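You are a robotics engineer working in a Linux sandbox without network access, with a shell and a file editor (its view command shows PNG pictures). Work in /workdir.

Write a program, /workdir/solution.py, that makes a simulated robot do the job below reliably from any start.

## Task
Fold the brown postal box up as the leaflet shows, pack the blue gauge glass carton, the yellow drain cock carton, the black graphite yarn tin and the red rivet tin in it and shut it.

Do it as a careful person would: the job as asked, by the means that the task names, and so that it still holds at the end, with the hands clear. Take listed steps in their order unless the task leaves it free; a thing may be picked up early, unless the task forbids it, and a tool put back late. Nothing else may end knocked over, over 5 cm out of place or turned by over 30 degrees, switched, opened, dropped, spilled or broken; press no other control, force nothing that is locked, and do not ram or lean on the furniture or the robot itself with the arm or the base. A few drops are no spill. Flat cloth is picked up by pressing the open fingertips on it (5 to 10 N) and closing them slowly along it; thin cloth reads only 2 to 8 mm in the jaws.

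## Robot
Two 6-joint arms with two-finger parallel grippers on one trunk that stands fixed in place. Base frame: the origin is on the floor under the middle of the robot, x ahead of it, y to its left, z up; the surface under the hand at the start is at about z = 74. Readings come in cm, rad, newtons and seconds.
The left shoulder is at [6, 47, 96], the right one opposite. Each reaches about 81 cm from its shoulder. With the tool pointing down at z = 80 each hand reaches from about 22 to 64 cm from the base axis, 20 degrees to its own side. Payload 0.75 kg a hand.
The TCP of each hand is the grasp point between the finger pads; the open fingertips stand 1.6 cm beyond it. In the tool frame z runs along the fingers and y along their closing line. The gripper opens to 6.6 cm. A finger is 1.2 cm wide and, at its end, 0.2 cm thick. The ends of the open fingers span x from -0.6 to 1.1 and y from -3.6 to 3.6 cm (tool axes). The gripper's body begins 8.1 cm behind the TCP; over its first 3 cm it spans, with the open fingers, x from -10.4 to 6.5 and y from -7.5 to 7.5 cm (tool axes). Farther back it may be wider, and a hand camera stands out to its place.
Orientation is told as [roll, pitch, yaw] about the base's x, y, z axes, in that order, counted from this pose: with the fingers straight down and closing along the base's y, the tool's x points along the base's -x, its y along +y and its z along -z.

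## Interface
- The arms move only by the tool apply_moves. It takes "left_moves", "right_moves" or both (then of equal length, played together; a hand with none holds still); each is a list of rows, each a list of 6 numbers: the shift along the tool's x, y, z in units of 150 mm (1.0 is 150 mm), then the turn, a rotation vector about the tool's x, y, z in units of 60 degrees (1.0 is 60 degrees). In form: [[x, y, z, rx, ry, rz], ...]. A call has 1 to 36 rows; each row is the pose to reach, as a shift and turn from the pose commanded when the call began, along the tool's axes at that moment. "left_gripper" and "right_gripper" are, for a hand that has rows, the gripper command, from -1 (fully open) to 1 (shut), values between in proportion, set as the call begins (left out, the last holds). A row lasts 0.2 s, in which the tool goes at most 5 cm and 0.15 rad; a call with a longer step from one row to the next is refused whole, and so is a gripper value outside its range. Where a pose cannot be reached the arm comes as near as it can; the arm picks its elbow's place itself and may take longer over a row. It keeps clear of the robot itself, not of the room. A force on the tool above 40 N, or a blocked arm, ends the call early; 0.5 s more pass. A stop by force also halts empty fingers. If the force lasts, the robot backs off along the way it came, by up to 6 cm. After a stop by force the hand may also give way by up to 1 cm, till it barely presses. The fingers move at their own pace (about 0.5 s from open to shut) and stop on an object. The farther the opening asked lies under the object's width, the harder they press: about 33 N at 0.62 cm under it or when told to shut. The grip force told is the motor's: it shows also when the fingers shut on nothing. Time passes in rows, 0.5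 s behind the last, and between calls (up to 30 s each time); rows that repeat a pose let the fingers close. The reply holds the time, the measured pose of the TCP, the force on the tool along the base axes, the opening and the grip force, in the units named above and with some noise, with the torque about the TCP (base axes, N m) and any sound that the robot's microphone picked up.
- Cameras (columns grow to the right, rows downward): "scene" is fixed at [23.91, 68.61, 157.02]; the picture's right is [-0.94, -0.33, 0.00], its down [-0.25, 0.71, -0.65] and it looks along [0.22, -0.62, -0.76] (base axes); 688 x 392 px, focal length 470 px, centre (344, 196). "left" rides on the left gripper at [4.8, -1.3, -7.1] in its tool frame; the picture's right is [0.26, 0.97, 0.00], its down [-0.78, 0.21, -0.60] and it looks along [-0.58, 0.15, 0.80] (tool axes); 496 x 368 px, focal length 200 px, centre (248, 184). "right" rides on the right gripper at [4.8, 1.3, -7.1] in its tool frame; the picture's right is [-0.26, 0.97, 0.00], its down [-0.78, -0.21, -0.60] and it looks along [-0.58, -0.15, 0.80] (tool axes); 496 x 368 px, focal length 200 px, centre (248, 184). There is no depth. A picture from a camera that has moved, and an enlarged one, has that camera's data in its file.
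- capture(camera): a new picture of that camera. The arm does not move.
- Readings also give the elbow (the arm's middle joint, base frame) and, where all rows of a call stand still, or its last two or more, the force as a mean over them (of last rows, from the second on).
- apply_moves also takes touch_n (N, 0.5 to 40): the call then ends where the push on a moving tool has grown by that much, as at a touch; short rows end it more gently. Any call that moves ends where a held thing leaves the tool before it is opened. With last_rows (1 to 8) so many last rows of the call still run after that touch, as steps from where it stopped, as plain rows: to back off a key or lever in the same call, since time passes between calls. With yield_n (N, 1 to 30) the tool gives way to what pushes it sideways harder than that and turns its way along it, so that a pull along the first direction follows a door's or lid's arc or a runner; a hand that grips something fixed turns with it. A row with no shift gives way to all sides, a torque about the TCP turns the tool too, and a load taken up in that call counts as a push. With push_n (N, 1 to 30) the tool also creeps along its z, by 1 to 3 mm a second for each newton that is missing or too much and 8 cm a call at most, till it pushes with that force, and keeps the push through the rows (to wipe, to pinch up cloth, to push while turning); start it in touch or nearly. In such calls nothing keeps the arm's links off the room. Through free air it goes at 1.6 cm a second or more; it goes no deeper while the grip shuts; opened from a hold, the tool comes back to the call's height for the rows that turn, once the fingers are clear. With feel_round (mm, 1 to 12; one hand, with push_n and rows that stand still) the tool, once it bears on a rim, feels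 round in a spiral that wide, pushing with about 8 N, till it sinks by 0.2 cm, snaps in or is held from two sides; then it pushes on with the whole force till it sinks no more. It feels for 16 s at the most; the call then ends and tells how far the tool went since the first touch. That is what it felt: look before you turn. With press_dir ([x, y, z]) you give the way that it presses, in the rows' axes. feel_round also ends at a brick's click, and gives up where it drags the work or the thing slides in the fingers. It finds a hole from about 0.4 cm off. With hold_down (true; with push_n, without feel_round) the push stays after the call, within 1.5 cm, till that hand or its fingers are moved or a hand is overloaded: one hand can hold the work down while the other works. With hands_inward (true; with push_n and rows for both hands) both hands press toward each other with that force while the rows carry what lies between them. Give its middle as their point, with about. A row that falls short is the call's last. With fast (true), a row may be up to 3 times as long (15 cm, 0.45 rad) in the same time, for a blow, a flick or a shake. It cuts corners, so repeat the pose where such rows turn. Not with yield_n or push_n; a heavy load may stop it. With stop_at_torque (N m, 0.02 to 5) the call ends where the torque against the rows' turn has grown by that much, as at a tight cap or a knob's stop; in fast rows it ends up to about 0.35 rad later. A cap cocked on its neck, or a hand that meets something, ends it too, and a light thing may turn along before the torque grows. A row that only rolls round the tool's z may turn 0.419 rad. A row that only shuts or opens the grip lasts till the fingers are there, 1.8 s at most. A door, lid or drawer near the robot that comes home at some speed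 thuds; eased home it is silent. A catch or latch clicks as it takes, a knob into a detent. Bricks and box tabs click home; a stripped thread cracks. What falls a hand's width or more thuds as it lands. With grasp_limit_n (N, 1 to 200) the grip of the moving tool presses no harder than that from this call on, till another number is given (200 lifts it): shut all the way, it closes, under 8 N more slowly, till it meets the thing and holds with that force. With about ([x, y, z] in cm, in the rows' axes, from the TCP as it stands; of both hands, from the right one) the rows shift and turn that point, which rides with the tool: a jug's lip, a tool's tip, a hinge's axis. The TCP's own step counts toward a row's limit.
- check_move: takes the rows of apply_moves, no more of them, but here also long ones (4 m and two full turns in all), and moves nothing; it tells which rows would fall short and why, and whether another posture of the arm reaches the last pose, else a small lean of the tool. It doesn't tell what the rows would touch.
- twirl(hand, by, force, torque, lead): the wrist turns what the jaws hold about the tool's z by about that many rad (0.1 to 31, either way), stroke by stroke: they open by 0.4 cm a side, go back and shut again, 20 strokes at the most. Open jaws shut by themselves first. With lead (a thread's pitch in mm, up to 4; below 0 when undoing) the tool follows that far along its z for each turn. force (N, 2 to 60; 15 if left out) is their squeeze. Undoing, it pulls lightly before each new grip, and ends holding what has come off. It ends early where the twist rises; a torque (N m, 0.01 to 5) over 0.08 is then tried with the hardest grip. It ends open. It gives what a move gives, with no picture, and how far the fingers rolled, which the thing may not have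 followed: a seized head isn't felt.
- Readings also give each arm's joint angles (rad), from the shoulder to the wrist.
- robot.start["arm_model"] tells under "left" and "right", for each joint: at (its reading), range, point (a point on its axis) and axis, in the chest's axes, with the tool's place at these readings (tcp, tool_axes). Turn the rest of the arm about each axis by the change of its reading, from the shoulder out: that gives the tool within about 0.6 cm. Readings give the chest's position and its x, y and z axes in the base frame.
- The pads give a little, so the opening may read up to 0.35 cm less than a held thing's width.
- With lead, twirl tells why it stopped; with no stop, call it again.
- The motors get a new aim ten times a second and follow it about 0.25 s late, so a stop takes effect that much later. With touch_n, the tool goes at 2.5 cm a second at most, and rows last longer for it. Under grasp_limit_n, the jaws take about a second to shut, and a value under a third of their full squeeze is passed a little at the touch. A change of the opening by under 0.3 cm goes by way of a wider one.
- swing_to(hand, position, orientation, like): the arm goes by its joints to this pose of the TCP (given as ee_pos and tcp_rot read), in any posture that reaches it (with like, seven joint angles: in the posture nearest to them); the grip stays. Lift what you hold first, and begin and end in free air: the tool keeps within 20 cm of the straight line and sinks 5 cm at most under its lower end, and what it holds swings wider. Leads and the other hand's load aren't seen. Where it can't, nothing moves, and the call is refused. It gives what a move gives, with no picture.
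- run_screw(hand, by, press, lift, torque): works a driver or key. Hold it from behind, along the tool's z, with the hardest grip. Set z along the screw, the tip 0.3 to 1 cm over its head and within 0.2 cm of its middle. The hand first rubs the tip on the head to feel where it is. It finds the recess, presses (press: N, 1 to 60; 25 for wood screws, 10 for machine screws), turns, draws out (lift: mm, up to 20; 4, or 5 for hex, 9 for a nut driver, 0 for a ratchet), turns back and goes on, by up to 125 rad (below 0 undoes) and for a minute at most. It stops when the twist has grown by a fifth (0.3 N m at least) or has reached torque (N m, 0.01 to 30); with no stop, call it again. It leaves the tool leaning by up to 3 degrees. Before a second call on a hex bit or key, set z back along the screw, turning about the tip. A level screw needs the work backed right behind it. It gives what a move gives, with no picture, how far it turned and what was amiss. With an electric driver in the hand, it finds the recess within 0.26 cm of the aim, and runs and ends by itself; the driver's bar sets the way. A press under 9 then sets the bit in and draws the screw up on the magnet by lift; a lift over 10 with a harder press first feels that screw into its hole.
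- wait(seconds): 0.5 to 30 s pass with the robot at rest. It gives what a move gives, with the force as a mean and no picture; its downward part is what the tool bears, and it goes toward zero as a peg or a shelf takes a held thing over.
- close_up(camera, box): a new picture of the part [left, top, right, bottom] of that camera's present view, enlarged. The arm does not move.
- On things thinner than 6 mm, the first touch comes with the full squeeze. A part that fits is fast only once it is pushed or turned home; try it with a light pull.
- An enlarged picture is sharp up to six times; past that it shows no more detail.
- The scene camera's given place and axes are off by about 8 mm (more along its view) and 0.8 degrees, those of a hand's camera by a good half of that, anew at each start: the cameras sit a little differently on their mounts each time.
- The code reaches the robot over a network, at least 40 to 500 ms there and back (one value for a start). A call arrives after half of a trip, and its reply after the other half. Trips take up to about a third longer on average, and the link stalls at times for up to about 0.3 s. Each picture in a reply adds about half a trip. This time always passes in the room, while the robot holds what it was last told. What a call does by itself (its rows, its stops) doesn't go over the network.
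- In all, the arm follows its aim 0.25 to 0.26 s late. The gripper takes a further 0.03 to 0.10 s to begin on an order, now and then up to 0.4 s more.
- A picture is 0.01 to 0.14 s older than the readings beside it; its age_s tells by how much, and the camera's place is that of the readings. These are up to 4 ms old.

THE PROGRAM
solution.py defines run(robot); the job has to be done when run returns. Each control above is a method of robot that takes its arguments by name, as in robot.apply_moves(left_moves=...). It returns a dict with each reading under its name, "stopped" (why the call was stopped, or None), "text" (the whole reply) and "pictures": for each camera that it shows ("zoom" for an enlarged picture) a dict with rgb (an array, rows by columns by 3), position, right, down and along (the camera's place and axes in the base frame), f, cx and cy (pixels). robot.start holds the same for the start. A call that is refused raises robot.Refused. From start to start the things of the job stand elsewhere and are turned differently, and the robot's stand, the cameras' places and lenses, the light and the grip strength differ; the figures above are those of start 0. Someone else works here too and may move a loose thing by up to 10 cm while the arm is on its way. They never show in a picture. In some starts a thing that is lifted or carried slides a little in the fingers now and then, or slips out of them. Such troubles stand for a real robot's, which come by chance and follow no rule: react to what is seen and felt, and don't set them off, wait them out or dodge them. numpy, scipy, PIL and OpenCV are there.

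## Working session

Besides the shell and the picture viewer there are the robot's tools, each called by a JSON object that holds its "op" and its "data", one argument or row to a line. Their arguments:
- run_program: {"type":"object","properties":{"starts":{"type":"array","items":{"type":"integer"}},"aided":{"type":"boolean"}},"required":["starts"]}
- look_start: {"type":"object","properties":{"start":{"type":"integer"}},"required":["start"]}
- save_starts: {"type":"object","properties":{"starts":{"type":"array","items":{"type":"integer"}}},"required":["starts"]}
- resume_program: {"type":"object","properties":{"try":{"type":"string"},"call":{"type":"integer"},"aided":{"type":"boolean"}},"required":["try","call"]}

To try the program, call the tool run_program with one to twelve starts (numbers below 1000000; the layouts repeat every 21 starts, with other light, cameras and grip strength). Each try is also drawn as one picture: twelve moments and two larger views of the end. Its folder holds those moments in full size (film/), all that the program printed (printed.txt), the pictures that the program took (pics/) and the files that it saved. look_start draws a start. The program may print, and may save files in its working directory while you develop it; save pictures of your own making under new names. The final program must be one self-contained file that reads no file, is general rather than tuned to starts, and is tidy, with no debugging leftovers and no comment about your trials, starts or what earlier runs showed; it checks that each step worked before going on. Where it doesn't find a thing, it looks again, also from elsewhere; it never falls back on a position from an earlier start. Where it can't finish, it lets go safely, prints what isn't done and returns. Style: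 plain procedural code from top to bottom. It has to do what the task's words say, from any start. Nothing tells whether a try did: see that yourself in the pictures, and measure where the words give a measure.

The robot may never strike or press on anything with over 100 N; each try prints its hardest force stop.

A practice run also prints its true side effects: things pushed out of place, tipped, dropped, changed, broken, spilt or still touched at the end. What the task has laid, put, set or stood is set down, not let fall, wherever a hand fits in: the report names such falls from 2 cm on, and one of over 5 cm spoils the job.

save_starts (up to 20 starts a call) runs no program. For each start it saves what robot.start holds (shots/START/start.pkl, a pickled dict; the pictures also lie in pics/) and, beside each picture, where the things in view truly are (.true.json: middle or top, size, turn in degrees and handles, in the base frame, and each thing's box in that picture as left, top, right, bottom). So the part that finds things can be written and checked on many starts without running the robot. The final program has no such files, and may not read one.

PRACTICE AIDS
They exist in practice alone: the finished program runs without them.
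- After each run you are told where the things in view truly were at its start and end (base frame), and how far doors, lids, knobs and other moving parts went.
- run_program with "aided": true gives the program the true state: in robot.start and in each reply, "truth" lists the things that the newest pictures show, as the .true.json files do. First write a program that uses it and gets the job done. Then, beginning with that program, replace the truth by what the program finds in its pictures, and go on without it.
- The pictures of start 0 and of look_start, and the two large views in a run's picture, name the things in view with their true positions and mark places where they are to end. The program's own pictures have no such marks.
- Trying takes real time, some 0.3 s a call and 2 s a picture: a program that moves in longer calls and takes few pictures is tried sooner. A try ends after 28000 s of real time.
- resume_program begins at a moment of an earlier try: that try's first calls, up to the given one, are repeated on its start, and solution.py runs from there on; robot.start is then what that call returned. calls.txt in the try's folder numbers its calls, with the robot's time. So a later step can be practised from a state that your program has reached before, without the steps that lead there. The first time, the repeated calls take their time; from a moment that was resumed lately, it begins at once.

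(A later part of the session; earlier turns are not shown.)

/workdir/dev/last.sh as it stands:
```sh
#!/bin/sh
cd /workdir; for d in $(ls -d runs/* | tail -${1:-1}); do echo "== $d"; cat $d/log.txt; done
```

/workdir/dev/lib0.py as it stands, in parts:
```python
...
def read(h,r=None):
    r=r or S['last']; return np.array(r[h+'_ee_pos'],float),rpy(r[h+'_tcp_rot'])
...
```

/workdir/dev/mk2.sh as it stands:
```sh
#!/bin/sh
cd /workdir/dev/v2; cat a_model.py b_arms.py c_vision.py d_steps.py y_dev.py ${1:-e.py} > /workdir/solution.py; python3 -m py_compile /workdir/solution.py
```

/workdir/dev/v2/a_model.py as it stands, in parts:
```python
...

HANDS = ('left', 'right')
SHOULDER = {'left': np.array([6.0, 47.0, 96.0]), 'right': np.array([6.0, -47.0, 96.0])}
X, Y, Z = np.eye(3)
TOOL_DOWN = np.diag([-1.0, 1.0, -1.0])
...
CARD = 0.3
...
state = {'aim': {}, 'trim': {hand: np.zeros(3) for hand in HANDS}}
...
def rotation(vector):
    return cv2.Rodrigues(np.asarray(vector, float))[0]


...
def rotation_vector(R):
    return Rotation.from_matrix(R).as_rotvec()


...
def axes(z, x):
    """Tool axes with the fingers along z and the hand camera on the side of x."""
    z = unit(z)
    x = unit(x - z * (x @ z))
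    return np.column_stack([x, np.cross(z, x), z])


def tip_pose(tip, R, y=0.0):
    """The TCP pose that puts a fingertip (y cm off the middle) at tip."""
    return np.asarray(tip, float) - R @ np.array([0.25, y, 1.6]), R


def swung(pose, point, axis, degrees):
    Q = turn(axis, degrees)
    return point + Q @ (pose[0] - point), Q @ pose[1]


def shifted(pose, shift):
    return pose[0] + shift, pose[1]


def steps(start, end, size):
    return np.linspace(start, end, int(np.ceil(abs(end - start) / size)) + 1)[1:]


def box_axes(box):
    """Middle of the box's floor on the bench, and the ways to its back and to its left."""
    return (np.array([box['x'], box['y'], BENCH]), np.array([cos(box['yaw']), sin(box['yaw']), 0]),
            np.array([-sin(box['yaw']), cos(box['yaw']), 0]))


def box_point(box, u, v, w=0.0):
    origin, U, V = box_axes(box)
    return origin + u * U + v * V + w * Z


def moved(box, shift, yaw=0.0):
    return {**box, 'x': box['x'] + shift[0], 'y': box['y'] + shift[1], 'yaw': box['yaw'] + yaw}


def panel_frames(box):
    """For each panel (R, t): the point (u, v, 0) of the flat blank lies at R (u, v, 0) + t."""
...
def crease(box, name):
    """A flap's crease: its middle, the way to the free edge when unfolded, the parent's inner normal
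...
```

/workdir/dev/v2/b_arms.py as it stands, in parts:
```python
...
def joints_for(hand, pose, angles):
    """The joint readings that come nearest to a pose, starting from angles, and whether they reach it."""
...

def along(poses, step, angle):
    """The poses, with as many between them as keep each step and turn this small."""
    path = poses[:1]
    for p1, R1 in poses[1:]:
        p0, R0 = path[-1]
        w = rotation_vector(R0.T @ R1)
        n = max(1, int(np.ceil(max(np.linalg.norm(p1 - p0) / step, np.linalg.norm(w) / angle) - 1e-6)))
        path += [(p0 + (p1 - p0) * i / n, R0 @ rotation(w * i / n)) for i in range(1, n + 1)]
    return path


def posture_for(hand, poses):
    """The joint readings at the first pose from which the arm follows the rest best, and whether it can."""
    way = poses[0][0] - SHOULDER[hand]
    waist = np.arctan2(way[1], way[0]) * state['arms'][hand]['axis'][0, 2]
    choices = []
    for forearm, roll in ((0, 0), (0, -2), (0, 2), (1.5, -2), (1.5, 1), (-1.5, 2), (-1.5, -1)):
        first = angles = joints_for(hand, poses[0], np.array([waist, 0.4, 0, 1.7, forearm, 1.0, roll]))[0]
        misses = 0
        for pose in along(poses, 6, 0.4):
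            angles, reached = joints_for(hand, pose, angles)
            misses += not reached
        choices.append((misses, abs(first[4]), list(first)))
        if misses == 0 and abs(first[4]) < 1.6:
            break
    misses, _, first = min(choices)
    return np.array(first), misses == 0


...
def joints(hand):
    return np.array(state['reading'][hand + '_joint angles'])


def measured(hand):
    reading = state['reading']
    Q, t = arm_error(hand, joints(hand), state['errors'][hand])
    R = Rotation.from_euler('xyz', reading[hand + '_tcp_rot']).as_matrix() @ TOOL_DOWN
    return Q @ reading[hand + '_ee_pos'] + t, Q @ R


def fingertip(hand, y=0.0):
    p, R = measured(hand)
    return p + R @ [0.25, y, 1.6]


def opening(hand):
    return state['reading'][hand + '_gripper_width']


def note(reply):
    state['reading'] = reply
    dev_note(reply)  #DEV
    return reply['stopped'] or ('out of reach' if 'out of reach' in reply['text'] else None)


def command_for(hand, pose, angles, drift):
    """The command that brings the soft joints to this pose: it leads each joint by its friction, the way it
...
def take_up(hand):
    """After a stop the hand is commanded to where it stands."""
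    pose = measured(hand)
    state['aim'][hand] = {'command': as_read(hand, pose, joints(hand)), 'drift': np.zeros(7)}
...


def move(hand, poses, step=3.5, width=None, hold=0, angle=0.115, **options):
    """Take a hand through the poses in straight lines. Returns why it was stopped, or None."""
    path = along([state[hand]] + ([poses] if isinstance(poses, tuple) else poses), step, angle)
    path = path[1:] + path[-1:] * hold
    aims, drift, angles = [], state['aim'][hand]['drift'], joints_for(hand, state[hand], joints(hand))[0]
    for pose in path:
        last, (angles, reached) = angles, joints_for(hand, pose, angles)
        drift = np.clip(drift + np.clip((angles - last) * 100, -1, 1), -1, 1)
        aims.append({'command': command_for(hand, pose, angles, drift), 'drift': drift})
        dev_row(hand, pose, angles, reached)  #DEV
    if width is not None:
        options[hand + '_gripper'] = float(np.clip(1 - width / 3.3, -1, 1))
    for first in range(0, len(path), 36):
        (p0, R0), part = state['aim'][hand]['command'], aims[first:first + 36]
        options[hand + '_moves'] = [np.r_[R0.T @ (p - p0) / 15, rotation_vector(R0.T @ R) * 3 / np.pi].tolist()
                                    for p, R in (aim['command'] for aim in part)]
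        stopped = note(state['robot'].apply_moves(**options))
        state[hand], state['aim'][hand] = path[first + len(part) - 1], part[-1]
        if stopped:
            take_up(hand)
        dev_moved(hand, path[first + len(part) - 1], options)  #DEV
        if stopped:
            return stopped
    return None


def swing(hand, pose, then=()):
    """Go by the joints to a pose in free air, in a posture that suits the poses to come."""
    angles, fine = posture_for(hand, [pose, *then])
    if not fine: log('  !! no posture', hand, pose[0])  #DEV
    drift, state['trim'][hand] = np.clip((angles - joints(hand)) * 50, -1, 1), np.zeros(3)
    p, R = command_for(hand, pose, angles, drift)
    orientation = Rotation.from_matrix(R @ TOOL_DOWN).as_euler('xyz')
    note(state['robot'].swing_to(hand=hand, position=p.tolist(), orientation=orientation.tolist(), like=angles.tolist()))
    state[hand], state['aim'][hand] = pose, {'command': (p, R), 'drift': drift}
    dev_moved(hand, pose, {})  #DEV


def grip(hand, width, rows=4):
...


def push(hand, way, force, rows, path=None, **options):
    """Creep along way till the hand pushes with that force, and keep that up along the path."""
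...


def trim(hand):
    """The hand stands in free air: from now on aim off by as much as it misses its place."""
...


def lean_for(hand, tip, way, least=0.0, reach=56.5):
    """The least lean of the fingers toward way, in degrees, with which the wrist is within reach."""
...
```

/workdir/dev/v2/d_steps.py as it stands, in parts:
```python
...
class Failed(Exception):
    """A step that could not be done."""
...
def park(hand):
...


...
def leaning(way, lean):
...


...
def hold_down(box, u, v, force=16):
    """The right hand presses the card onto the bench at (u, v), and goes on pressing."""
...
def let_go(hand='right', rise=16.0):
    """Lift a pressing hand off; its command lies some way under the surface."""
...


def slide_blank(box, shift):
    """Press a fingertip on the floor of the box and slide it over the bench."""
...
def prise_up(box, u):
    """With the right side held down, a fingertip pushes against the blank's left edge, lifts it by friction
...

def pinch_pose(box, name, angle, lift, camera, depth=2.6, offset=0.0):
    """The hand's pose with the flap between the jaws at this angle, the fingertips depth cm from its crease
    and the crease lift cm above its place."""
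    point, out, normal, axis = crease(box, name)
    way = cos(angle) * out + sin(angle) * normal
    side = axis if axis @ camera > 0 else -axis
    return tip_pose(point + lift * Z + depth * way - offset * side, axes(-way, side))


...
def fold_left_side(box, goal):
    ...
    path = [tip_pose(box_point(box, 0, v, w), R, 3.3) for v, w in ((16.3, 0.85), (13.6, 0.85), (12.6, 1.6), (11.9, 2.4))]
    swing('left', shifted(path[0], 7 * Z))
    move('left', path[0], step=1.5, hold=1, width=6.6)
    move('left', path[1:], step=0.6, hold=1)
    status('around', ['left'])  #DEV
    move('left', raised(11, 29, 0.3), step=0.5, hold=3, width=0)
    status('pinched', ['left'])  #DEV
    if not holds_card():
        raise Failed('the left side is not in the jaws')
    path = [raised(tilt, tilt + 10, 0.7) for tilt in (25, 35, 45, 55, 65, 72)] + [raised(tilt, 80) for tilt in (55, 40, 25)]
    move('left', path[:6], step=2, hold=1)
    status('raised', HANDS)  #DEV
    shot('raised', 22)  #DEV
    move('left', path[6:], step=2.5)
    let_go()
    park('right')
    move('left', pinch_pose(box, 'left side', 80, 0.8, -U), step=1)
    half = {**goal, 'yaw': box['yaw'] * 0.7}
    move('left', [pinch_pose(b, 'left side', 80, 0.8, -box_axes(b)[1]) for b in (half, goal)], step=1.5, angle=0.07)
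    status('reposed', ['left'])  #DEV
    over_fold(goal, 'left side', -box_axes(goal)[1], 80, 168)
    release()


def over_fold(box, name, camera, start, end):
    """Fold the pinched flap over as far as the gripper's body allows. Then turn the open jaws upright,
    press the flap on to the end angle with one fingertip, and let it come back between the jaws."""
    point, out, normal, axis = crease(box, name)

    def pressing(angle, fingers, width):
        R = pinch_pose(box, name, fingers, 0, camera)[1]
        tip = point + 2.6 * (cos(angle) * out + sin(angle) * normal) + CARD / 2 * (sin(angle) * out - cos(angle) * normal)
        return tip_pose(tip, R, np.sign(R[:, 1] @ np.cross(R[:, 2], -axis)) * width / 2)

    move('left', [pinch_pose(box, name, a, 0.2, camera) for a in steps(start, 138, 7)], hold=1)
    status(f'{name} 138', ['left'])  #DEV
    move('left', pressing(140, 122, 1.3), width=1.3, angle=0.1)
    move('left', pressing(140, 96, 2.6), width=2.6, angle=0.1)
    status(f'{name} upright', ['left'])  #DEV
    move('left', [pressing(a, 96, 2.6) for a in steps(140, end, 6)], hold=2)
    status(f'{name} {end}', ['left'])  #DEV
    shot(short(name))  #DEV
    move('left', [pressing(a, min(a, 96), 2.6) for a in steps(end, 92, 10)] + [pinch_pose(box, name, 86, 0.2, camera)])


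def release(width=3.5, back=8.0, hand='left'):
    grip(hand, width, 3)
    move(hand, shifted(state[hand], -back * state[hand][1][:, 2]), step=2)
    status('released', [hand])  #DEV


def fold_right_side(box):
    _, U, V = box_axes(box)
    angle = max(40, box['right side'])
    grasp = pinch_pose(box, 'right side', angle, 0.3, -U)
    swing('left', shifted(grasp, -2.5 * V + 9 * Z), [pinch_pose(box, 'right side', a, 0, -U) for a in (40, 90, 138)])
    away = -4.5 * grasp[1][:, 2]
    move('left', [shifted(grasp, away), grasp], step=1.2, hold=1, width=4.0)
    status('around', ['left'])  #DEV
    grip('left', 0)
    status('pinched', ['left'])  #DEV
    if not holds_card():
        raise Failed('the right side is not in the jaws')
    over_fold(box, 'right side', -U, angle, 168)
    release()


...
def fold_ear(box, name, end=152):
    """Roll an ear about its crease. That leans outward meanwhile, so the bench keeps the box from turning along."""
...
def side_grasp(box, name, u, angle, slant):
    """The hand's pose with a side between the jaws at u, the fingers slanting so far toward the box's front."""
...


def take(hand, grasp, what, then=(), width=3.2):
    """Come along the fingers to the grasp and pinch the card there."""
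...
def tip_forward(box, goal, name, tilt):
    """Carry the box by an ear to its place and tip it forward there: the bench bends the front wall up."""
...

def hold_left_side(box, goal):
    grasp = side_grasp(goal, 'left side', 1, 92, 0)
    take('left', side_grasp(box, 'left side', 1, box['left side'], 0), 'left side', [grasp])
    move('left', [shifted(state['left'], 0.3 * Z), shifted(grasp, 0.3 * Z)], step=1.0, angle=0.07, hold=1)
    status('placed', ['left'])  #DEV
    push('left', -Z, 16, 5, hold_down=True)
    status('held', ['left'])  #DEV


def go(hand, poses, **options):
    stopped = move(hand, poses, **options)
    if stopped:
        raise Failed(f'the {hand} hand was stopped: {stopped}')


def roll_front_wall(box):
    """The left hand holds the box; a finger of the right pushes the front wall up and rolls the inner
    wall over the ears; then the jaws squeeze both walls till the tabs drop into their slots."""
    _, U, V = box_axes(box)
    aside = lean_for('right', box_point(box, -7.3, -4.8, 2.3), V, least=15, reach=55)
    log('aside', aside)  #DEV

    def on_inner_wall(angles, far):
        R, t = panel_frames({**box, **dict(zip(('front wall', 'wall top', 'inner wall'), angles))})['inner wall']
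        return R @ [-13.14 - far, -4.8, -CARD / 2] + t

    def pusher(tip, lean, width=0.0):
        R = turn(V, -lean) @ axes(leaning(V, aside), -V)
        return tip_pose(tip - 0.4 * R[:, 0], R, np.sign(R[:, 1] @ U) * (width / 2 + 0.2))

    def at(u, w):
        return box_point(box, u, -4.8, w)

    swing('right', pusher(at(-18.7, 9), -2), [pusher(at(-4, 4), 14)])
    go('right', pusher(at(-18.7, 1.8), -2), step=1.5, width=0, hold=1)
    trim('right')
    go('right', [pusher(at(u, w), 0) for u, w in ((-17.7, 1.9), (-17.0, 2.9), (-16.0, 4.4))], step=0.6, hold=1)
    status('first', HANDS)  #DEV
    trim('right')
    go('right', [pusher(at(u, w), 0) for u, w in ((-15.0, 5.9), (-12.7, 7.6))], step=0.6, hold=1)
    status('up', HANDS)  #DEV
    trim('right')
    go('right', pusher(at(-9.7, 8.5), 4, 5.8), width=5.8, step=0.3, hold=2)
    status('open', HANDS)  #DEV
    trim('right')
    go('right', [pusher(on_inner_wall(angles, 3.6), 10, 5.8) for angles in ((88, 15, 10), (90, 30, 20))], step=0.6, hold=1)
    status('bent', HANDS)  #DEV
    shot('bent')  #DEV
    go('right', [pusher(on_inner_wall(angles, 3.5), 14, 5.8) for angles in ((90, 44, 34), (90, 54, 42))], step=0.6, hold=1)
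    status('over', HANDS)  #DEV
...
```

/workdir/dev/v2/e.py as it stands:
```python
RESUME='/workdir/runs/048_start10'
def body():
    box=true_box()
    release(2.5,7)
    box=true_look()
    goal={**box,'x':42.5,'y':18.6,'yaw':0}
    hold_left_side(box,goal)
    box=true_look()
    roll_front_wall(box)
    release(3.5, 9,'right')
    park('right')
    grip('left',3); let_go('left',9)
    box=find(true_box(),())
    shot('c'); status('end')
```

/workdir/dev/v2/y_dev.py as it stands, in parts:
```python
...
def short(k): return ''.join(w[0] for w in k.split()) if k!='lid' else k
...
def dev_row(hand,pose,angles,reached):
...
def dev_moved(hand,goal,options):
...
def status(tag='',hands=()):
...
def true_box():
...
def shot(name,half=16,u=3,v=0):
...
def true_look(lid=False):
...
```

```bash
cd /workdir/dev/v2; python3 - <<'E'
import re
s=open('b_arms.py').read()
a=s.index('def move(hand'); b=s.index('def swing(')
s=s[:a]+'''def aims_along(hand, path):
    aims, drift, angles = [], state['aim'][hand]['drift'], joints_for(hand, state[hand], joints(hand))[0]
    for pose in path:
        last, (angles, reached) = angles, joints_for(hand, pose, angles)
        drift = np.clip(drift + np.clip((angles - last) * 100, -1, 1), -1, 1)
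        aims.append({'pose': pose, 'command': command_for(hand, pose, angles, drift), 'drift': drift})
        dev_row(hand, pose, angles, reached)  #DEV
    return aims


def play(paths, **options):
    """Take each hand through its poses, one a row. Returns why the arms were stopped, or None."""
    aims = {hand: aims_along(hand, path) for hand, path in paths.items()}
    for first in range(0, max(map(len, paths.values())), 36):
        for hand in paths:
            (p0, R0), part = state['aim'][hand]['command'], aims[hand][first:first + 36]
            options[hand + '_moves'] = [np.r_[R0.T @ (p - p0) / 15, rotation_vector(R0.T @ R) * 3 / np.pi].tolist()
                                        for p, R in (aim['command'] for aim in part)]
            state[hand], state['aim'][hand] = part[-1]['pose'], part[-1]
        stopped = note(state['robot'].apply_moves(**options))
        for hand in paths:
            goal = state[hand]  #DEV
            if stopped:
                take_up(hand)
            dev_moved(hand, goal, options)  #DEV
        if stopped:
            return stopped
    return None


def move(hand, poses, step=3.5, width=None, hold=0, angle=0.115, other=None, **options):
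    """Take a hand through the poses in straight lines, and the other hand to its pose if one is given."""
    paths = {hand: along([state[hand]] + ([poses] if isinstance(poses, tuple) else poses), step, angle)[1:]}
    if other is not None:
        paths[OTHER[hand]] = between(state[OTHER[hand]], other, len(paths[hand]))
    if width is not None:
        options[hand + '_gripper'] = float(np.clip(1 - width / 3.3, -1, 1))
    return play({hand: path + path[-1:] * hold for hand, path in paths.items()}, **options)


'''+s[b:]
a=s.index('def along('); b=s.index('def posture_for')
s=s[:a]+'''def between(start, end, count):
    """So many poses at even steps, the last of them the end."""
    w = rotation_vector(start[1].T @ end[1])
    return [(start[0] + (end[0] - start[0]) * share, start[1] @ rotation(w * share))
            for share in np.arange(1, count + 1) / count]


def along(poses, step, angle):
    """The poses, with as many between them as keep each step and turn this small."""
    path = poses[:1]
    for start, end in zip(poses, poses[1:]):
        size = max(np.linalg.norm(end[0] - start[0]) / step, np.linalg.norm(rotation_vector(start[1].T @ end[1])) / angle)
        path += between(start, end, max(1, int(np.ceil(size - 1e-6))))
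    return path


'''+s[b:]
open('b_arms.py','w').write(s)
s=open('a_model.py').read()
s=s.replace("HANDS = ('left', 'right')\n","HANDS = ('left', 'right')\nOTHER = {'left': 'right', 'right': 'left'}\n")
open('a_model.py','w').write(s)

s=open('d_steps.py').read()
a=s.index('def over_fold('); b=s.index('def release(')
s=s[:a]+'''def over_fold(box, name, camera, start, end=138):
    """Fold the pinched flap over as far as the gripper's body allows, and let it come back."""
    move('left', [pinch_pose(box, name, a, 0.2, camera) for a in steps(start, end, 7)], hold=1)
    status(f'{name} {end}', ['left'])  #DEV
    move('left', [pinch_pose(box, name, a, 0.2, camera) for a in steps(end, 74, 7)], hold=1)


def squeeze_flat(box, name, last):
    """One fingertip pins the floor while the other, closing toward it, lays the side nearly flat."""
    point, out, _, _ = crease(box, name)
    pin = point - 4.3 * out + CARD / 2 * Z

    def pinning(lean, width):
        R = axes(leaning(out, lean), -box_axes(box)[1])
        return tip_pose(pin, R, -np.sign(R[:, 1] @ out) * width / 2)

    grip('left', 6.6, 2)
    move('left', [shifted(pinning(8, 6.6), 1.5 * Z), shifted(pinning(8, 6.6), 0.2 * Z)], step=0.8, hold=1)
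    status('astride', ['left'])  #DEV
    push('left', -Z, 10, 4)
    push('left', -Z, 10, 1, [shifted(pinning(lean, 6.6), 0.2 * Z) for lean in steps(8, 38, 5)])
    status('leant', ['left'])  #DEV
    for width in steps(6.6, last, 1.1):
        push('left', -Z, 12, 1, shifted(pinning(38, width), 0.2 * Z), width=width)
        status(f'squeezed {width:.1f}', ['left'])  #DEV
    shot('flat')  #DEV
    for width in steps(last, 5.2, 2):
        push('left', -Z, 8, 1, shifted(pinning(38, width), 0.2 * Z), width=width)
    move('left', shifted(pinning(10, 5.2), 9 * Z), step=1.5, width=6.6)
    swing('left', measured('left'))
    status('flattened', ['left'])  #DEV


'''+s[b:]
s=s.replace("over_fold(goal, 'left side', -box_axes(goal)[1], 80, 168)","over_fold(goal, 'left side', -box_axes(goal)[1], 80)")
s=s.replace("""    over_fold(box, 'right side', -U, angle, 168)
    release()
""","""    over_fold(box, 'right side', -U, angle)
    squeeze_flat(true_box(), 'right side', 1.3)
""")
s=s.replace("""        raise Failed('the left side is not in the jaws')
    path =""","""        raise Failed('the left side is not in the jaws')
    push('right', -Z, 12, 3, hold_down=True)
    path =""")
a=s.index('def hold_left_side(')
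s=s[:a]+'''def go(hand, poses, **options):
    stopped = move(hand, poses, **options)
    if stopped:
        raise Failed(f'the {hand} hand was stopped: {stopped}')


def left_hold(box, angle, lift=0.0):
    return shifted(side_grasp(box, 'left side', 3, angle, 22), lift * Z)


def turn_box(box, goal):
    """The left hand takes the box by its left side and slides it round till its front faces the right hand."""
    angle = box['left side']
    path = [left_hold({**goal, 'y': max(box['y'], goal['y'] + 3), 'yaw': yaw}, angle + 4, 0.3)
            for yaw in np.linspace(box['yaw'] + 10, goal['yaw'], 6)] + [left_hold(goal, angle + 4)]
    take('left', left_hold(box, angle), 'left side', path)
    go('left', [left_hold(box, angle + 4, 0.3)] + path, step=1.3, angle=0.07, hold=1)
    status('turned', ['left'])  #DEV


def roll_front_wall(box):
    """The left hand holds the box; a finger of the right pushes the front wall up and rolls the inner
    wall over the ears; then the jaws squeeze both walls till the tabs drop into their slots."""
    _, U, V = box_axes(box)

    def on_inner_wall(angles, far):
        R, t = panel_frames({**box, **dict(zip(('front wall', 'wall top', 'inner wall'), angles))})['inner wall']
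        return R @ [-13.14 - far, 5.5, -CARD / 2] + t

    def pusher(tip, lean, width=0.0):
        R = axes(leaning(U, lean_for('right', tip - width / 2 * U, U, least=lean, reach=57)), V)
        return tip_pose(tip, R, np.sign(R[:, 1] @ U) * (width / 2 + 0.2))

    def at(u, w):
        return box_point(box, u, 5.5, w)

    swing('right', pusher(at(-18.9, 10), 12), [pusher(at(-8, 4), 14)])
    go('right', pusher(at(-18.9, 4), 12), step=1.5, width=0, hold=1)
    trim('right')
    go('right', [pusher(at(u, w), 12) for u, w in ((-18.9, 1.7), (-17.7, 1.7))], step=0.6, hold=1)
    status('first', HANDS)  #DEV
    go('right', [pusher(at(u, w), 12) for u, w in ((-17.0, 2.6), (-16.0, 4.1), (-14.7, 5.8))], step=0.6, hold=1)
    status('up', HANDS)  #DEV
    go('right', pusher(at(-14.0, 6.6), 12, 5.8), width=5.8, step=1.5, hold=2)
    status('open', HANDS)  #DEV
    box = moved(box, -9 * U)
    go('left', left_hold(box, 78), step=0.8, other=pusher(at(-9.0, 7.5), 10, 5.8), hold=1)
    status('dragged', HANDS)  #DEV
    go('left', left_hold(box, 92), angle=0.06, hold=1)
    push('left', -Z, 16, 5, hold_down=True)
    status('held', HANDS)  #DEV
    shot('held')  #DEV
    box = true_box()  #DEV
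    trim('right')
    go('right', [pusher(on_inner_wall(angles, 3.6), 10, 5.8) for angles in ((88, 15, 10), (90, 30, 20))], step=0.6, hold=1)
    status('bent', HANDS)  #DEV
    shot('bent')  #DEV
    go('right', [pusher(on_inner_wall(angles, 3.5), 14, 5.8) for angles in ((90, 44, 34), (90, 54, 42))], step=0.6, hold=1)
    status('over', HANDS)  #DEV
    shot('over')  #DEV
    for u, w, lean, width in ((-3.6, 4.0, 12, 4.9), (-4.3, 3.4, 6, 3.9), (-4.7, 2.3, 0, 3.0), (-5.6, 2.0, 0, 2.1)):
        go('right', pusher(at(u, w), lean, width), width=width, step=0.6, hold=1)
        status(f'down {w}', HANDS)  #DEV
        if w == 3.4: shot('down')  #DEV
    go('right', pusher(at(-7.1, 2.0), 0), width=0, hold=4)
    status('squeezed', HANDS)  #DEV
    shot('squeezed')  #DEV
'''
open('d_steps.py','w').write(s)
open('e.py','w').write('''RESUME='/workdir/runs/028_start10'
def body():
    box=true_look()
    box=slide_blank(box,-4*X)
    box=true_look()
    hold_down(box,-4,-14,24)
    for k in range(3):
        box=true_look()
        if prise_up(box,-4): break
    goal={**box,'x':37,'y':31,'yaw':0}
    fold_left_side(box,goal)
    box=true_look(); shot('b')
    fold_right_side(box)
    for name in ('left front ear','right front ear','left back ear','right back ear'):
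        box=true_look()
        fold_ear(box,name)
    box=true_look()
    tip_forward(box,{**box,'x':45,'y':27,'yaw':0},'right front ear',46)
    box=true_look()
    turn_box(box,{**box,'x':36.7,'y':4.1+19.7,'yaw':90})
    shot('turned',22)
    roll_front_wall(true_box())
    release(3.5, 9,'right')
    park('right')
    grip('left',3); let_go('left',9)
    shot('c'); status('end')
''')
E
sh /workdir/dev/mk2.sh; sed -n 48,54p /workdir/runs/028_start10/calls.txt | cut -c1-100
```

```text
48 63.7 s swing_to
49 63.9 s capture
50 68.2 s swing_to
51 69.1 s swing_to
```

{"op": "resume_program", "data": {
  "try": "028_start10",
  "call": 51,
  "aided": true
}}

```text
start 10: the program crashed; ended at 115 s after 23 calls; force stops 0; side effects: post box right side is still touched; picture: runs/053_start10/film.png
truly, at the start (base frame, cm): brown postal box middle [42.6, 28.2, 74.1], turned -63.0 degrees; blue gauge glass carton middle [43.2, -1.3, 76.0], turned -82.0 degrees; brown postal box inside top [42.8, 28.2, 74.3], turned -63.0 degrees; yellow drain cock carton middle [31.6, -2.5, 76.0], turned -82.0 degrees; black graphite yarn tin middle [44.5, -10.4, 75.9], turned -82.0 degrees; red rivet tin middle [32.9, -11.6, 75.9], turned -82.0 degrees; order board middle [37.6, -5.9, 74.5], turned -82.0 degrees; brown postal box front wall middle [33.6, 23.6, 74.1], turned to -0.0 degrees (shut 90.0, open 0.0); brown postal box wall top middle [31.2, 22.3, 74.1], turned to -0.0 degrees (shut 90.0, open 0.0); brown postal box inner wall middle [28.8, 21.1, 74.1], turned to -0.0 degrees (shut 90.0, open 0.0); brown postal box right front ear middle [39.2, 12.3, 74.1], turned to -0.0 degrees (shut 90.0, open 0.0); brown postal box right side middle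 [48.3, 17.0, 74.1], turned to 0.0 degrees (shut 90.0, open 0.0); brown postal box left front ear middle [27.8, 34.7, 74.1], turned to -0.0 degrees (shut 90.0, open 0.0); brown postal box left side middle [36.9, 39.4, 74.1], turned to 0.0 degrees (shut 90.0, open 0.0); brown postal box back wall middle [51.6, 32.7, 74.1], turned to -0.0 degrees (shut 90.0, open 0.0); brown postal box right back ear middle [57.2, 21.5, 74.1], turned to 0.0 degrees (shut 90.0, open 0.0)
truly, at the end (base frame, cm): brown postal box middle [39.9, 28.1, 74.2], turned -64.0 degrees; blue gauge glass carton middle [43.2, -1.3, 76.0], turned -82.0 degrees; brown postal box inside top [40.0, 28.2, 74.3], turned -64.0 degrees; yellow drain cock carton middle [31.6, -2.5, 76.0], turned -82.0 degrees; red rivet tin middle [32.9, -11.6, 75.9], turned -82.0 degrees; brown postal box right side middle [45.4, 16.8, 74.1], turned to -0.1 degrees (shut 90.0, open 0.0); brown postal box left side middle [34.4, 39.4, 74.2], turned to 0.6 degrees (shut 90.0, open 0.0); brown postal box right front ear middle [36.1, 12.4, 74.2], turned to 0.5 degrees (shut 90.0, open 0.0); brown postal box left front ear middle [25.2, 34.9, 74.2], turned to -0.1 degrees (shut 90.0, open 0.0); brown postal box left back ear middle [43.4, 43.8, 74.2], turned to 0.0 degrees (shut 90.0, open 0.0); brown postal box right back ear middle [54.4, 21.2, 74.2], turned to 0.2 degrees (shut 90.0, open 0.0); brown postal box front wall middle [30.8, 23.7, 74.2], turned to 0.4 degrees (shut 90.0, open 0.0); brown postal box wall top middle [28.3, 22.5, 74.2], turned to 0.0 degrees (shut 90.0, open 0.0); brown postal box back wall middle [48.9, 32.5, 74.2], turned to 0.0 degrees (shut 90.0, open 0.0); brown postal box inner wall middle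 [25.9, 21.3, 74.2], turned to -0.0 degrees (shut 90.0, open 0.0); order board middle [37.6, -5.9, 74.5], turned -82.0 degrees
truly, parts that move: brown postal box front wall turns from 90 (shut) to 0 (open) degrees: -0 at the start, -0 to 0.5 on the way, 0.4 at the end; brown postal box wall top turns from 90 (shut) to 0 (open) degrees: -0 at the start, -0 to -0 on the way, 0 at the end; brown postal box inner wall turns from 90 (shut) to 0 (open) degrees: -0 at the start, -0 to -0 on the way, -0 at the end; brown postal box right front ear turns from 90 (shut) to 0 (open) degrees: -0 at the start, -0 to 0.5 on the way, 0.5 at the end; brown postal box right side turns from 90 (shut) to 0 (open) degrees: 0 at the start, -0.1 to 7.2 on the way, -0.1 at the end; brown postal box left front ear turns from 90 (shut) to 0 (open) degrees: -0 at the start, -0.1 to -0 on the way, -0.1 at the end; brown postal box left side turns from 90 (shut) to 0 (open) degrees: 0 at the start, 0 to 3.2 on the way, 0.6 at the end; brown postal box back wall turns from 90 (shut) to 0 (open) degrees: -0 at the start, -0 to 2.1 on the way, 0 at the end
Traceback (most recent call last):
  File "solution.py", line 1006, in run
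    try: body()
         ~~~~^^
  File "solution.py", line 1027, in body
    fold_left_side(box,goal)
    ~~~~~~~~~~~~~~^^^^^^^^^^
  File "solution.py", line 737, in fold_left_side
    raise Failed('the left side is not in the jaws')
<run_path>.Failed: the left side is not in the jaws
```

```bash
cd /workdir; sh dev/last.sh | cut -c1-210
```

```text
== runs/053_start10
resumed 69.1 69.1
[down [-0.34 -0.31  0.46]] #60 t=85.7 box=[39.6, 28.2, 74.2] 27  | r off=[-0.1  0.3  0.5] F=[-5. -8.  7.] w=0.03
[hold [0.45 0.9  0.48]] #61 t=88.0 box=[39.6, 28.2, 74.2] 27  | r off=[0.6 1.5 0.4] F=[-5. -9. 18.] w=0.03
  text ["stopped in row 6 (left hand): the force on the tool changed by as much as was asked; the commanded pose now lies on the row's line, as far along as the tool got"]
[poke v=14.71 z=0.48] #66 t=98.0 box=[39.8, 28.1, 74.2] 26  | l off=[ 0.2  0.6 -0. ] F=[-6. 10. -8.] w=6.6
[8 reach 25.0] #67 t=100.2 box=[39.9, 28.0, 75.5] 26 tilt=7 ls=3 rs=7 bw=2 | l off=[ 0.1 -0.1  0. ] F=[  1.   8. -10.] w=6.6
[28 reach 24.1] #68 t=102.1 box=[39.9, 28.1, 74.2] 26  | l off=[ 0.2 -1.1 -0.1] F=[ 1.  1. -7.] w=6.6
[32 reach 22.6] #69 t=103.8 box=[39.9, 28.1, 74.2] 26  | l off=[ 0.9 -2.4 -0.7] F=[-7.  3.  0.] w=6.6
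  !! short left [ 0.53 -2.49 -0.98] 0deg goal [26.8  45.83 86.23] #70
[released] #70 t=106.8 box=[39.9, 28.1, 74.2] 26  | l off=[ 0.5 -2.5 -1. ] F=[-0. -1. -8.] w=6.6
[around] #73 t=113.0 box=[39.9, 28.1, 74.2] 26  | l off=[-0.  -0.1 -0.2] F=[  1.   2. -10.] w=6.6
[pinched] #74 t=115.1 box=[39.9, 28.1, 74.2] 26  | l off=[-0.   0.1 -0.3] F=[  4.   1. -10.] w=0.01
```

```bash
cd /workdir/dev/v2; python3 - <<'E'
s=open('d_steps.py').read()
a=s.index('def pinch_pose(')
s=s[:a]+'''def lift_edge(box, name, length, offset=0.0, end=45, force=7):
    """One fingertip pins the card just inside a crease, the other grips the flat flap's cut edge;
    the hand then tips over the first and so bends the flap up."""
    point, out, _, axis = crease(box, name)
    camera = axis if axis @ (SHOULDER['left'] - point) > 0 else -axis
    pin = point + (length - 5.9) * out + offset * axis + CARD / 2 * Z

    def pinning(lean, width, height=0.0):
        R = axes(leaning(out, lean), camera)
        return tip_pose(pin + height * Z, R, -np.sign(R[:, 1] @ out) * width / 2)

    swing('left', pinning(-3, 6.6, 8), [pinning(-3, 6.6), pinning(end, 5.6)])
    move('left', pinning(-3, 6.6, 1.2), step=2, width=6.6, hold=1)
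    trim('left')
    move('left', pinning(-3, 6.6, -0.3), step=0.5)
    push('left', -Z, 14, 4)
    status(f'pressed {fingertip("left", 3.3)[2]:.2f} {fingertip("left", -3.3)[2]:.2f}', ['left'])  #DEV
    move('left', pinning(-3, 5.9, -0.3), width=0, grasp_limit_n=force, hold=7)
    status('gripped', ['left'])  #DEV
    for a, b in ((-3, 12), (12, 28), (28, end)):
        push('left', -Z, 14, 0, [pinning(lean, 5.9 - lean / 200, -0.3) for lean in steps(a, b, 5)])
        status(f'tipped {b}', ['left'])  #DEV
    shot(short(name))  #DEV
    move('left', pinning(end - 10, 6.6, 9), step=2, width=6.6, grasp_limit_n=200)
    swing('left', measured('left'))
    status('lifted', ['left'])  #DEV


'''+s[a:]
open('d_steps.py','w').write(s)
open('e_l.py','w').write('''RESUME='/workdir/runs/028_start10'
def body():
    box=true_look()
    lift_edge(box,'left side',4.79)
    box=true_look()
    lift_edge(box,'right side',4.79)
    box=true_look(True)
    lift_edge(box,'left lid wing',3.89)
    shot('c'); status('end')
''')
E
sh /workdir/dev/mk2.sh e_l.py
```

```text
(no output)
```

{"op": "resume_program", "data": {
  "try": "028_start10",
  "call": 51,
  "aided": true
}}

```text
start 10: the program ran to its end; ended at 121 s after 35 calls; force stops 1, the hardest at 51 N; side effects: none; picture: runs/054_start10/film.png
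truly, at the start (base frame, cm): brown postal box middle [42.6, 28.2, 74.1], turned -63.0 degrees; blue gauge glass carton middle [43.2, -1.3, 76.0], turned -82.0 degrees; brown postal box inside top [42.8, 28.2, 74.3], turned -63.0 degrees; yellow drain cock carton middle [31.6, -2.5, 76.0], turned -82.0 degrees; black graphite yarn tin middle [44.5, -10.4, 75.9], turned -82.0 degrees; red rivet tin middle [32.9, -11.6, 75.9], turned -82.0 degrees; order board middle [37.6, -5.9, 74.5], turned -82.0 degrees; brown postal box front wall middle [33.6, 23.6, 74.1], turned to -0.0 degrees (shut 90.0, open 0.0); brown postal box wall top middle [31.2, 22.3, 74.1], turned to -0.0 degrees (shut 90.0, open 0.0); brown postal box inner wall middle [28.8, 21.1, 74.1], turned to -0.0 degrees (shut 90.0, open 0.0); brown postal box right front ear middle [39.2, 12.3, 74.1], turned to -0.0 degrees (shut 90.0, open 0.0); brown postal box right side middle [48.3, 17.0, 74.1], turned to 0.0 degrees (shut 90.0, open 0.0); brown postal box left front ear middle [27.8, 34.7, 74.1], turned to -0.0 degrees (shut 90.0, open 0.0); brown postal box left side middle [36.9, 39.4, 74.1], turned to 0.0 degrees (shut 90.0, open 0.0); brown postal box back wall middle [51.6, 32.7, 74.1], turned to -0.0 degrees (shut 90.0, open 0.0); brown postal box right back ear middle [57.2, 21.5, 74.1], turned to 0.0 degrees (shut 90.0, open 0.0)
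truly, at the end (base frame, cm): brown postal box middle [45.9, 26.9, 74.2], turned -62.0 degrees; blue gauge glass carton middle [43.2, -1.3, 76.0], turned -82.0 degrees; brown postal box inside top [46.0, 27.0, 74.3], turned -62.0 degrees; yellow drain cock carton middle [31.6, -2.5, 76.0], turned -82.0 degrees; black graphite yarn tin middle [44.5, -10.4, 75.9], turned -82.0 degrees; red rivet tin middle [32.9, -11.6, 75.9], turned -82.0 degrees; brown postal box left lid wing middle [58.0, 46.5, 74.2], turned to 0.5 degrees (shut 90.0, open 0.0); brown postal box left back ear middle [48.8, 42.7, 74.2], turned to 0.1 degrees (shut 90.0, open 0.0); brown postal box lid middle [63.2, 36.2, 74.1], turned to 0.1 degrees (shut 90.0, open 0.0); brown postal box lid flap middle [71.2, 40.5, 74.2], turned to 0.5 degrees (shut 90.0, open 0.0); brown postal box back wall middle [54.8, 31.7, 74.2], turned to -0.2 degrees (shut 90.0, open 0.0); brown postal box left side middle [40.0, 38.0, 74.2], turned to 0.3 degrees (shut 90.0, open 0.0); brown postal box right lid wing middle [68.9, 26.1, 74.2], turned to 0.4 degrees (shut 90.0, open 0.0); brown postal box right back ear middle [60.6, 20.6, 74.2], turned to 0.4 degrees (shut 90.0, open 0.0); brown postal box right side middle [51.8, 15.8, 74.2], turned to 0.2 degrees (shut 90.0, open 0.0); brown postal box left front ear middle [30.9, 33.2, 74.2], turned to 0.2 degrees (shut 90.0, open 0.0)
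truly, parts that move: brown postal box front wall turns from 90 (shut) to 0 (open) degrees: -0 at the start, -0 to 0.5 on the way, 0.1 at the end; brown postal box wall top turns from 90 (shut) to 0 (open) degrees: -0 at the start, -0.1 to -0 on the way, -0 at the end; brown postal box inner wall turns from 90 (shut) to 0 (open) degrees: -0 at the start, -0 to -0 on the way, -0 at the end; brown postal box right front ear turns from 90 (shut) to 0 (open) degrees: -0 at the start, -0 to 0.3 on the way, 0.3 at the end; brown postal box right side turns from 90 (shut) to 0 (open) degrees: 0 at the start, 0 to 0.2 on the way, 0.2 at the end; brown postal box left front ear turns from 90 (shut) to 0 (open) degrees: -0 at the start, -0 to 0.4 on the way, 0.2 at the end; brown postal box left side turns from 90 (shut) to 0 (open) degrees: 0 at the start, 0 to 0.3 on the way, 0.3 at the end; brown postal box back wall turns from 90 (shut) to 0 (open) degrees: -0 at the start, -0.2 to 0.1 on the way, -0.2 at the end
```

```bash
cd /workdir; sh dev/last.sh | cut -c1-210
```

```text
== runs/054_start10
resumed 69.1 69.1
[pressed 74.18 74.52] #55 t=75.8 box=[42.6, 28.2, 74.1] 27  | l off=[-0.   0.   0.5] trim=[-0.  -0.1  0. ] F=[-4.  1. 18.] w=6.61
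[gripped] #56 t=78.2 box=[42.6, 28.2, 74.1] 27  | l off=[-0.3  0.6  0.5] trim=[-0.  -0.1  0. ] F=[-14.   8.  26.] w=5.94
[tipped 12] #57 t=79.7 box=[42.8, 28.1, 74.1] 27  | l off=[ 0.2 -0.2  0.3] trim=[-0.  -0.1  0. ] F=[-5.  0. 13.] w=4.09
[tipped 28] #58 t=81.3 box=[42.3, 28.7, 74.1] 27  | l off=[ 0.3 -0.4 -0.4] trim=[-0.  -0.1  0. ] F=[ 0. -2.  9.] w=1.61
[tipped 45] #59 t=83.1 box=[42.0, 29.1, 74.1] 26  | l off=[-0.2  0.3 -1.4] trim=[-0.  -0.1  0. ] F=[-8.  3. 14.] w=0.01
  !! STOP left #61 stopped in row 2 (left hand): the force on the tool passed its limit at 51 N (the readings are from 
  text ['stops so far: 1, the hardest at 51 N', 'stopped in row 2 (left hand): the force on the tool passed its limit at 51 N (the readings are from after the stop); the commanded pose is now the measured one']
  text ['stops so far: 1, the hardest at 51 N']
[lifted] #62 t=85.5 box=[42.3, 29.1, 74.2] 27  | l off=[-0.  0.  0.] F=[ 3. -2.  2.] w=3.09
[pressed 74.81 74.54] #66 t=91.8 box=[45.0, 26.2, 74.2] 30  | l off=[ 0.1 -0.1  0.9] trim=[0.2 0.1 0.1] F=[-5.  3. 17.] w=6.49
[gripped] #67 t=94.2 box=[44.7, 27.1, 74.1] 29  | l off=[ 0.2 -0.7  0.8] trim=[0.2 0.1 0.1] F=[ 6. -6.  6.] w=3.81
[tipped 12] #68 t=95.8 box=[45.2, 26.9, 74.1] 29  | l off=[ 0.6 -0.6  0.2] trim=[0.2 0.1 0.1] F=[-3.  1. 10.] w=1.59
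[tipped 28] #69 t=97.4 box=[45.5, 26.4, 74.1] 30  | l off=[ 0.9 -0.8 -0.8] trim=[0.2 0.1 0.1] F=[ 1.  1. 10.] w=0.01
[tipped 45] #70 t=98.9 box=[45.5, 26.3, 74.1] 30  | l off=[ 1.3 -1.3 -1.4] trim=[0.2 0.1 0.1] F=[ 1. -0. 18.] w=0.01
  !! short left [ 0.31 -0.52 -3.52] 0deg goal [47.43 19.55 86.5 ] #72
[lifted] #73 t=102.1 box=[45.1, 26.9, 74.1] 29  | l off=[ 0.  -0.1  0.1] F=[ 4. -2. -1.] w=6.59
  !! no posture left [57.89 46.65 83.73]
[pressed 74.09 74.39] #78 t=109.4 box=[45.1, 26.9, 74.1] 29  | l off=[-0.2  0.   0.4] trim=[ 0.2 -0.2 -0.1] F=[-14.   0.  17.] w=6.59
[gripped] #79 t=111.8 box=[45.3, 27.0, 74.2] 28  | l off=[0.1 0.3 0.4] trim=[ 0.2 -0.2 -0.1] F=[-11.   1.  14.] w=4.98
[tipped 12] #80 t=113.9 box=[45.3, 27.2, 74.2] 28  | l off=[ 0.6 -0.3  0.1] trim=[ 0.2 -0.2 -0.1] F=[-10.   1.  11.] w=3.03
[tipped 28] #81 t=115.5 box=[45.0, 27.5, 74.2] 29  | l off=[ 0.4 -0.7 -0.9] trim=[ 0.2 -0.2 -0.1] F=[-11.   2.  10.] w=0.0
  !! IK left [59.1  44.45 77.14] [ 0.22  1.21  0.    0.66 -0.46  1.64  0.75]
  text ['left hand out of reach, approached as far as the arm can: row 2 (row 2: joint 2 at its end (1 is at the shoulder); short by 0.1 cm and 0.017 rad)', 'stops so far: 1, the hardest at 51 N']
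[tipped 45] #82 t=116.8 box=[45.0, 27.5, 74.2] 29  | l off=[0. 0. 0.] trim=[ 0.2 -0.2 -0.1] F=[-13.   2.  12.] w=0.0
  text ['stops so far: 1, the hardest at 51 N']
[lifted] #85 t=120.1 box=[45.9, 26.9, 74.2] 28  | l off=[ 0.   0.  -0.1] F=[ 1. -1.  0.] w=6.55
[end] #86 t=120.1 box=[45.9, 26.9, 74.2] 28 
```

```bash
cd /workdir/dev/v2; python3 - <<'E'
s=open('d_steps.py').read()
a=s.index('def lift_edge('); b=s.index('def pinch_pose(')
s=s[:a]+'''def lift_edge(box, name, length, offset=0.0, end=45, force=6):
    """One fingertip pins the card just inside a crease, the other grips the flat flap's cut edge;
    the hand then tips over the first and so bends the flap up."""
    point, out, _, axis = crease(box, name)
    camera = axis if axis @ (SHOULDER['left'] - point) > 0 else -axis
    edge = point + length * out + offset * axis - CARD / 2 * Z

    def standing(tip, lean, y):
        R = axes(leaning(out, lean), camera)
        return tip_pose(tip, R, np.sign(R[:, 1] @ out) * y)

    start = standing(edge + 0.8 * out, -9, 3.15)
    swing('left', shifted(start, 8 * Z), [start, standing(edge - 6 * out, end, -3)])
    move('left', shifted(start, 1.0 * Z), step=2, width=6.3, hold=1)
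    trim('left')
    move('left', start, step=0.5)
    push('left', -Z, 3, 3)
    status(f'down {fingertip("left", 3.15)[2]:.2f} {fingertip("left", -3.15)[2]:.2f}', ['left'])  #DEV
    edge -= 0.7 * out
    push('left', -Z, 3, 1, [shifted(start, -d * out) for d in steps(0, 1.5, 0.4)])
    status('against', ['left'])  #DEV
    push('left', -Z, 16, 5, [standing(edge, lean, 3.15) for lean in (-5, -1.5)])
    status(f'pressed {fingertip("left", 3.15)[2]:.2f} {fingertip("left", -3.15)[2]:.2f}', ['left'])  #DEV
    push('left', -Z, 16, 6, width=0, grasp_limit_n=force)
    status('gripped', ['left'])  #DEV
    level, pin = state['left'], edge - 6.3 * out
    for a, b in ((0, 6), (6, 14), (14, 30), (30, end)):
        push('left', -Z, 16, 0, [swung(level, pin, axis, angle) for angle in steps(a, b, 5)])
        status(f'tipped {b}', ['left'])  #DEV
        if opening('left') < 4: break
    shot(short(name))  #DEV
    move('left', shifted(state['left'], 1.5 * Z), width=6.6, grasp_limit_n=200)
    let_go('left', 9)
    status('lifted', ['left'])  #DEV


'''+s[b:]
open('d_steps.py','w').write(s)
open('e_l.py','w').write('''RESUME='/workdir/runs/028_start10'
def body():
    box=true_look()
    lift_edge(box,'left side',4.79)
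    box=true_look()
    lift_edge(box,'right side',4.79,force=4)
    shot('c'); status('end')
''')
E
sh /workdir/dev/mk2.sh e_l.py
```

```text
(no output)
```

{"op": "resume_program", "data": {
  "try": "028_start10",
  "call": 51,
  "aided": true
}}

```text
start 10: the program ran to its end; ended at 112 s after 26 calls; force stops 1, the hardest at 40 N; side effects: none; picture: runs/055_start10/film.png
truly, at the start (base frame, cm): brown postal box middle [42.6, 28.2, 74.1], turned -63.0 degrees; blue gauge glass carton middle [43.2, -1.3, 76.0], turned -82.0 degrees; brown postal box inside top [42.8, 28.2, 74.3], turned -63.0 degrees; yellow drain cock carton middle [31.6, -2.5, 76.0], turned -82.0 degrees; black graphite yarn tin middle [44.5, -10.4, 75.9], turned -82.0 degrees; red rivet tin middle [32.9, -11.6, 75.9], turned -82.0 degrees; order board middle [37.6, -5.9, 74.5], turned -82.0 degrees; brown postal box front wall middle [33.6, 23.6, 74.1], turned to -0.0 degrees (shut 90.0, open 0.0); brown postal box wall top middle [31.2, 22.3, 74.1], turned to -0.0 degrees (shut 90.0, open 0.0); brown postal box inner wall middle [28.8, 21.1, 74.1], turned to -0.0 degrees (shut 90.0, open 0.0); brown postal box right front ear middle [39.2, 12.3, 74.1], turned to -0.0 degrees (shut 90.0, open 0.0); brown postal box right side middle [48.3, 17.0, 74.1], turned to 0.0 degrees (shut 90.0, open 0.0); brown postal box left front ear middle [27.8, 34.7, 74.1], turned to -0.0 degrees (shut 90.0, open 0.0); brown postal box left side middle [36.9, 39.4, 74.1], turned to 0.0 degrees (shut 90.0, open 0.0); brown postal box back wall middle [51.6, 32.7, 74.1], turned to -0.0 degrees (shut 90.0, open 0.0); brown postal box right back ear middle [57.2, 21.5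, 74.1], turned to 0.0 degrees (shut 90.0, open 0.0)
truly, at the end (base frame, cm): brown postal box middle [45.3, 26.2, 74.1], turned -61.0 degrees; blue gauge glass carton middle [43.2, -1.3, 76.0], turned -82.0 degrees; brown postal box inside top [45.4, 26.2, 74.3], turned -61.0 degrees; yellow drain cock carton middle [31.6, -2.5, 76.0], turned -82.0 degrees; black graphite yarn tin middle [44.5, -10.4, 75.9], turned -82.0 degrees; red rivet tin middle [32.9, -11.6, 75.9], turned -82.0 degrees; brown postal box right side middle [51.4, 15.2, 74.2], turned to 0.4 degrees (shut 90.0, open 0.0); brown postal box right back ear middle [60.1, 20.0, 74.2], turned to 0.4 degrees (shut 90.0, open 0.0); brown postal box right front ear middle [42.4, 10.2, 74.2], turned to 0.3 degrees (shut 90.0, open 0.0); brown postal box back wall middle [54.1, 31.0, 74.2], turned to 0.0 degrees (shut 90.0, open 0.0); brown postal box front wall middle [36.5, 21.3, 74.2], turned to 0.1 degrees (shut 90.0, open 0.0); brown postal box wall top middle [34.1, 19.9, 74.2], turned to 0.0 degrees (shut 90.0, open 0.0); brown postal box inner wall middle [31.7, 18.6, 74.2], turned to 0.0 degrees (shut 90.0, open 0.0); brown postal box right lid wing middle [68.3, 25.7, 74.2], turned to 0.1 degrees (shut 90.0, open 0.0); brown postal box lid middle [62.4, 35.7, 74.2], turned to -0.0 degrees (shut 90.0, open 0.0); brown postal box left side middle [39.2, 37.1, 74.2], turned to 0.1 degrees (shut 90.0, open 0.0)
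truly, parts that move: brown postal box front wall turns from 90 (shut) to 0 (open) degrees: -0 at the start, -0 to 0.2 on the way, 0.1 at the end; brown postal box wall top turns from 90 (shut) to 0 (open) degrees: -0 at the start, -0 to -0 on the way, 0 at the end; brown postal box inner wall turns from 90 (shut) to 0 (open) degrees: -0 at the start, -0 to -0 on the way, 0 at the end; brown postal box right front ear turns from 90 (shut) to 0 (open) degrees: -0 at the start, -0 to 0.3 on the way, 0.3 at the end; brown postal box right side turns from 90 (shut) to 0 (open) degrees: 0 at the start, 0 to 0.4 on the way, 0.4 at the end; brown postal box left front ear turns from 90 (shut) to 0 (open) degrees: -0 at the start, -0 to 0.5 on the way, 0.5 at the end; brown postal box left side turns from 90 (shut) to 0 (open) degrees: 0 at the start, 0 to 0.5 on the way, 0.1 at the end; brown postal box back wall turns from 90 (shut) to 0 (open) degrees: -0 at the start, -0 to 0.1 on the way, 0 at the end
```

```bash
cd /workdir; sh dev/last.sh | cut -c1-210
```

```text
== runs/055_start10
resumed 69.1 69.1
[down 74.22 75.21] #55 t=75.4 box=[42.6, 28.2, 74.1] 27  | l off=[-0.   0.   0.2] trim=[-0.   0.   0.1] F=[0. 0. 5.] w=6.25
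[against] #56 t=77.2 box=[42.8, 27.9, 74.2] 27  | l off=[-0.3  0.1  0.3] trim=[-0.   0.   0.1] F=[-6.  2. -0.] w=6.3
  !! STOP left #57 stopped in row 4 (left hand): the force on the tool passed its limit at 40 N (the readings are from 
  text ['stops so far: 1, the hardest at 40 N', 'stopped in row 4 (left hand): the force on the tool passed its limit at 40 N (the readings are from after the stop); the commanded pose is now the measured one']
[pressed 74.21 74.47] #57 t=78.7 box=[42.9, 27.8, 74.1] 27  | l off=[0. 0. 0.] trim=[-0.   0.   0.1] F=[-15.   5.  32.] w=6.34
  text ['stops so far: 1, the hardest at 40 N']
[gripped] #58 t=80.8 box=[43.6, 26.9, 74.2] 28  | l off=[0.1 0.  0.1] trim=[-0.   0.   0.1] F=[ 4. -1. -5.] w=4.26
[tipped 6] #59 t=83.0 box=[43.7, 26.7, 74.2] 28  | l off=[ 0.8 -0.7 -0.2] trim=[-0.   0.   0.1] F=[-4. -0. 17.] w=0.58
[lifted] #63 t=87.4 box=[44.9, 25.9, 74.1] 30  | l off=[ 0.1 -0.   0.1] F=[ 2. -0. -0.] w=6.59
[down 75.34 74.32] #67 t=94.3 box=[44.9, 25.9, 74.1] 30  | l off=[-0.2  0.   0.3] trim=[0.2 0.1 0.2] F=[-11.   8.   8.] w=6.21
[against] #68 t=96.1 box=[44.8, 25.9, 74.2] 29  | l off=[ 0.1 -0.7  0.3] trim=[0.2 0.1 0.2] F=[ 18. -16.   0.] w=6.32
[pressed 74.53 74.54] #69 t=98.3 box=[45.0, 25.8, 74.1] 30  | l off=[ 0.6 -1.   0.5] trim=[0.2 0.1 0.2] F=[-0. -2. 20.] w=6.37
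[gripped] #70 t=105.2 box=[45.2, 25.7, 74.1] 30  | l off=[ 0.6 -0.8  0.5] trim=[0.2 0.1 0.2] F=[-1. -1. 18.] w=5.73
[tipped 6] #71 t=106.5 box=[45.4, 25.6, 74.1] 30  | l off=[ 0.7 -0.9  0.5] trim=[0.2 0.1 0.2] F=[ 1. -4. 18.] w=5.68
[tipped 14] #72 t=108.0 box=[46.0, 25.0, 74.1] 30  | l off=[ 0.9 -0.6  0.2] trim=[0.2 0.1 0.2] F=[-1.  0. 18.] w=3.79
  !! short left [ 0.29 -0.13 -2.36] 0deg goal [50.39 16.78 86.9 ] #75
[lifted] #76 t=111.9 box=[45.3, 26.2, 74.1] 29  | l off=[ 0.1 -0.   0. ] F=[ 5. -3. -0.] w=6.57
[end] #77 t=111.9 box=[45.3, 26.2, 74.1] 29 
```

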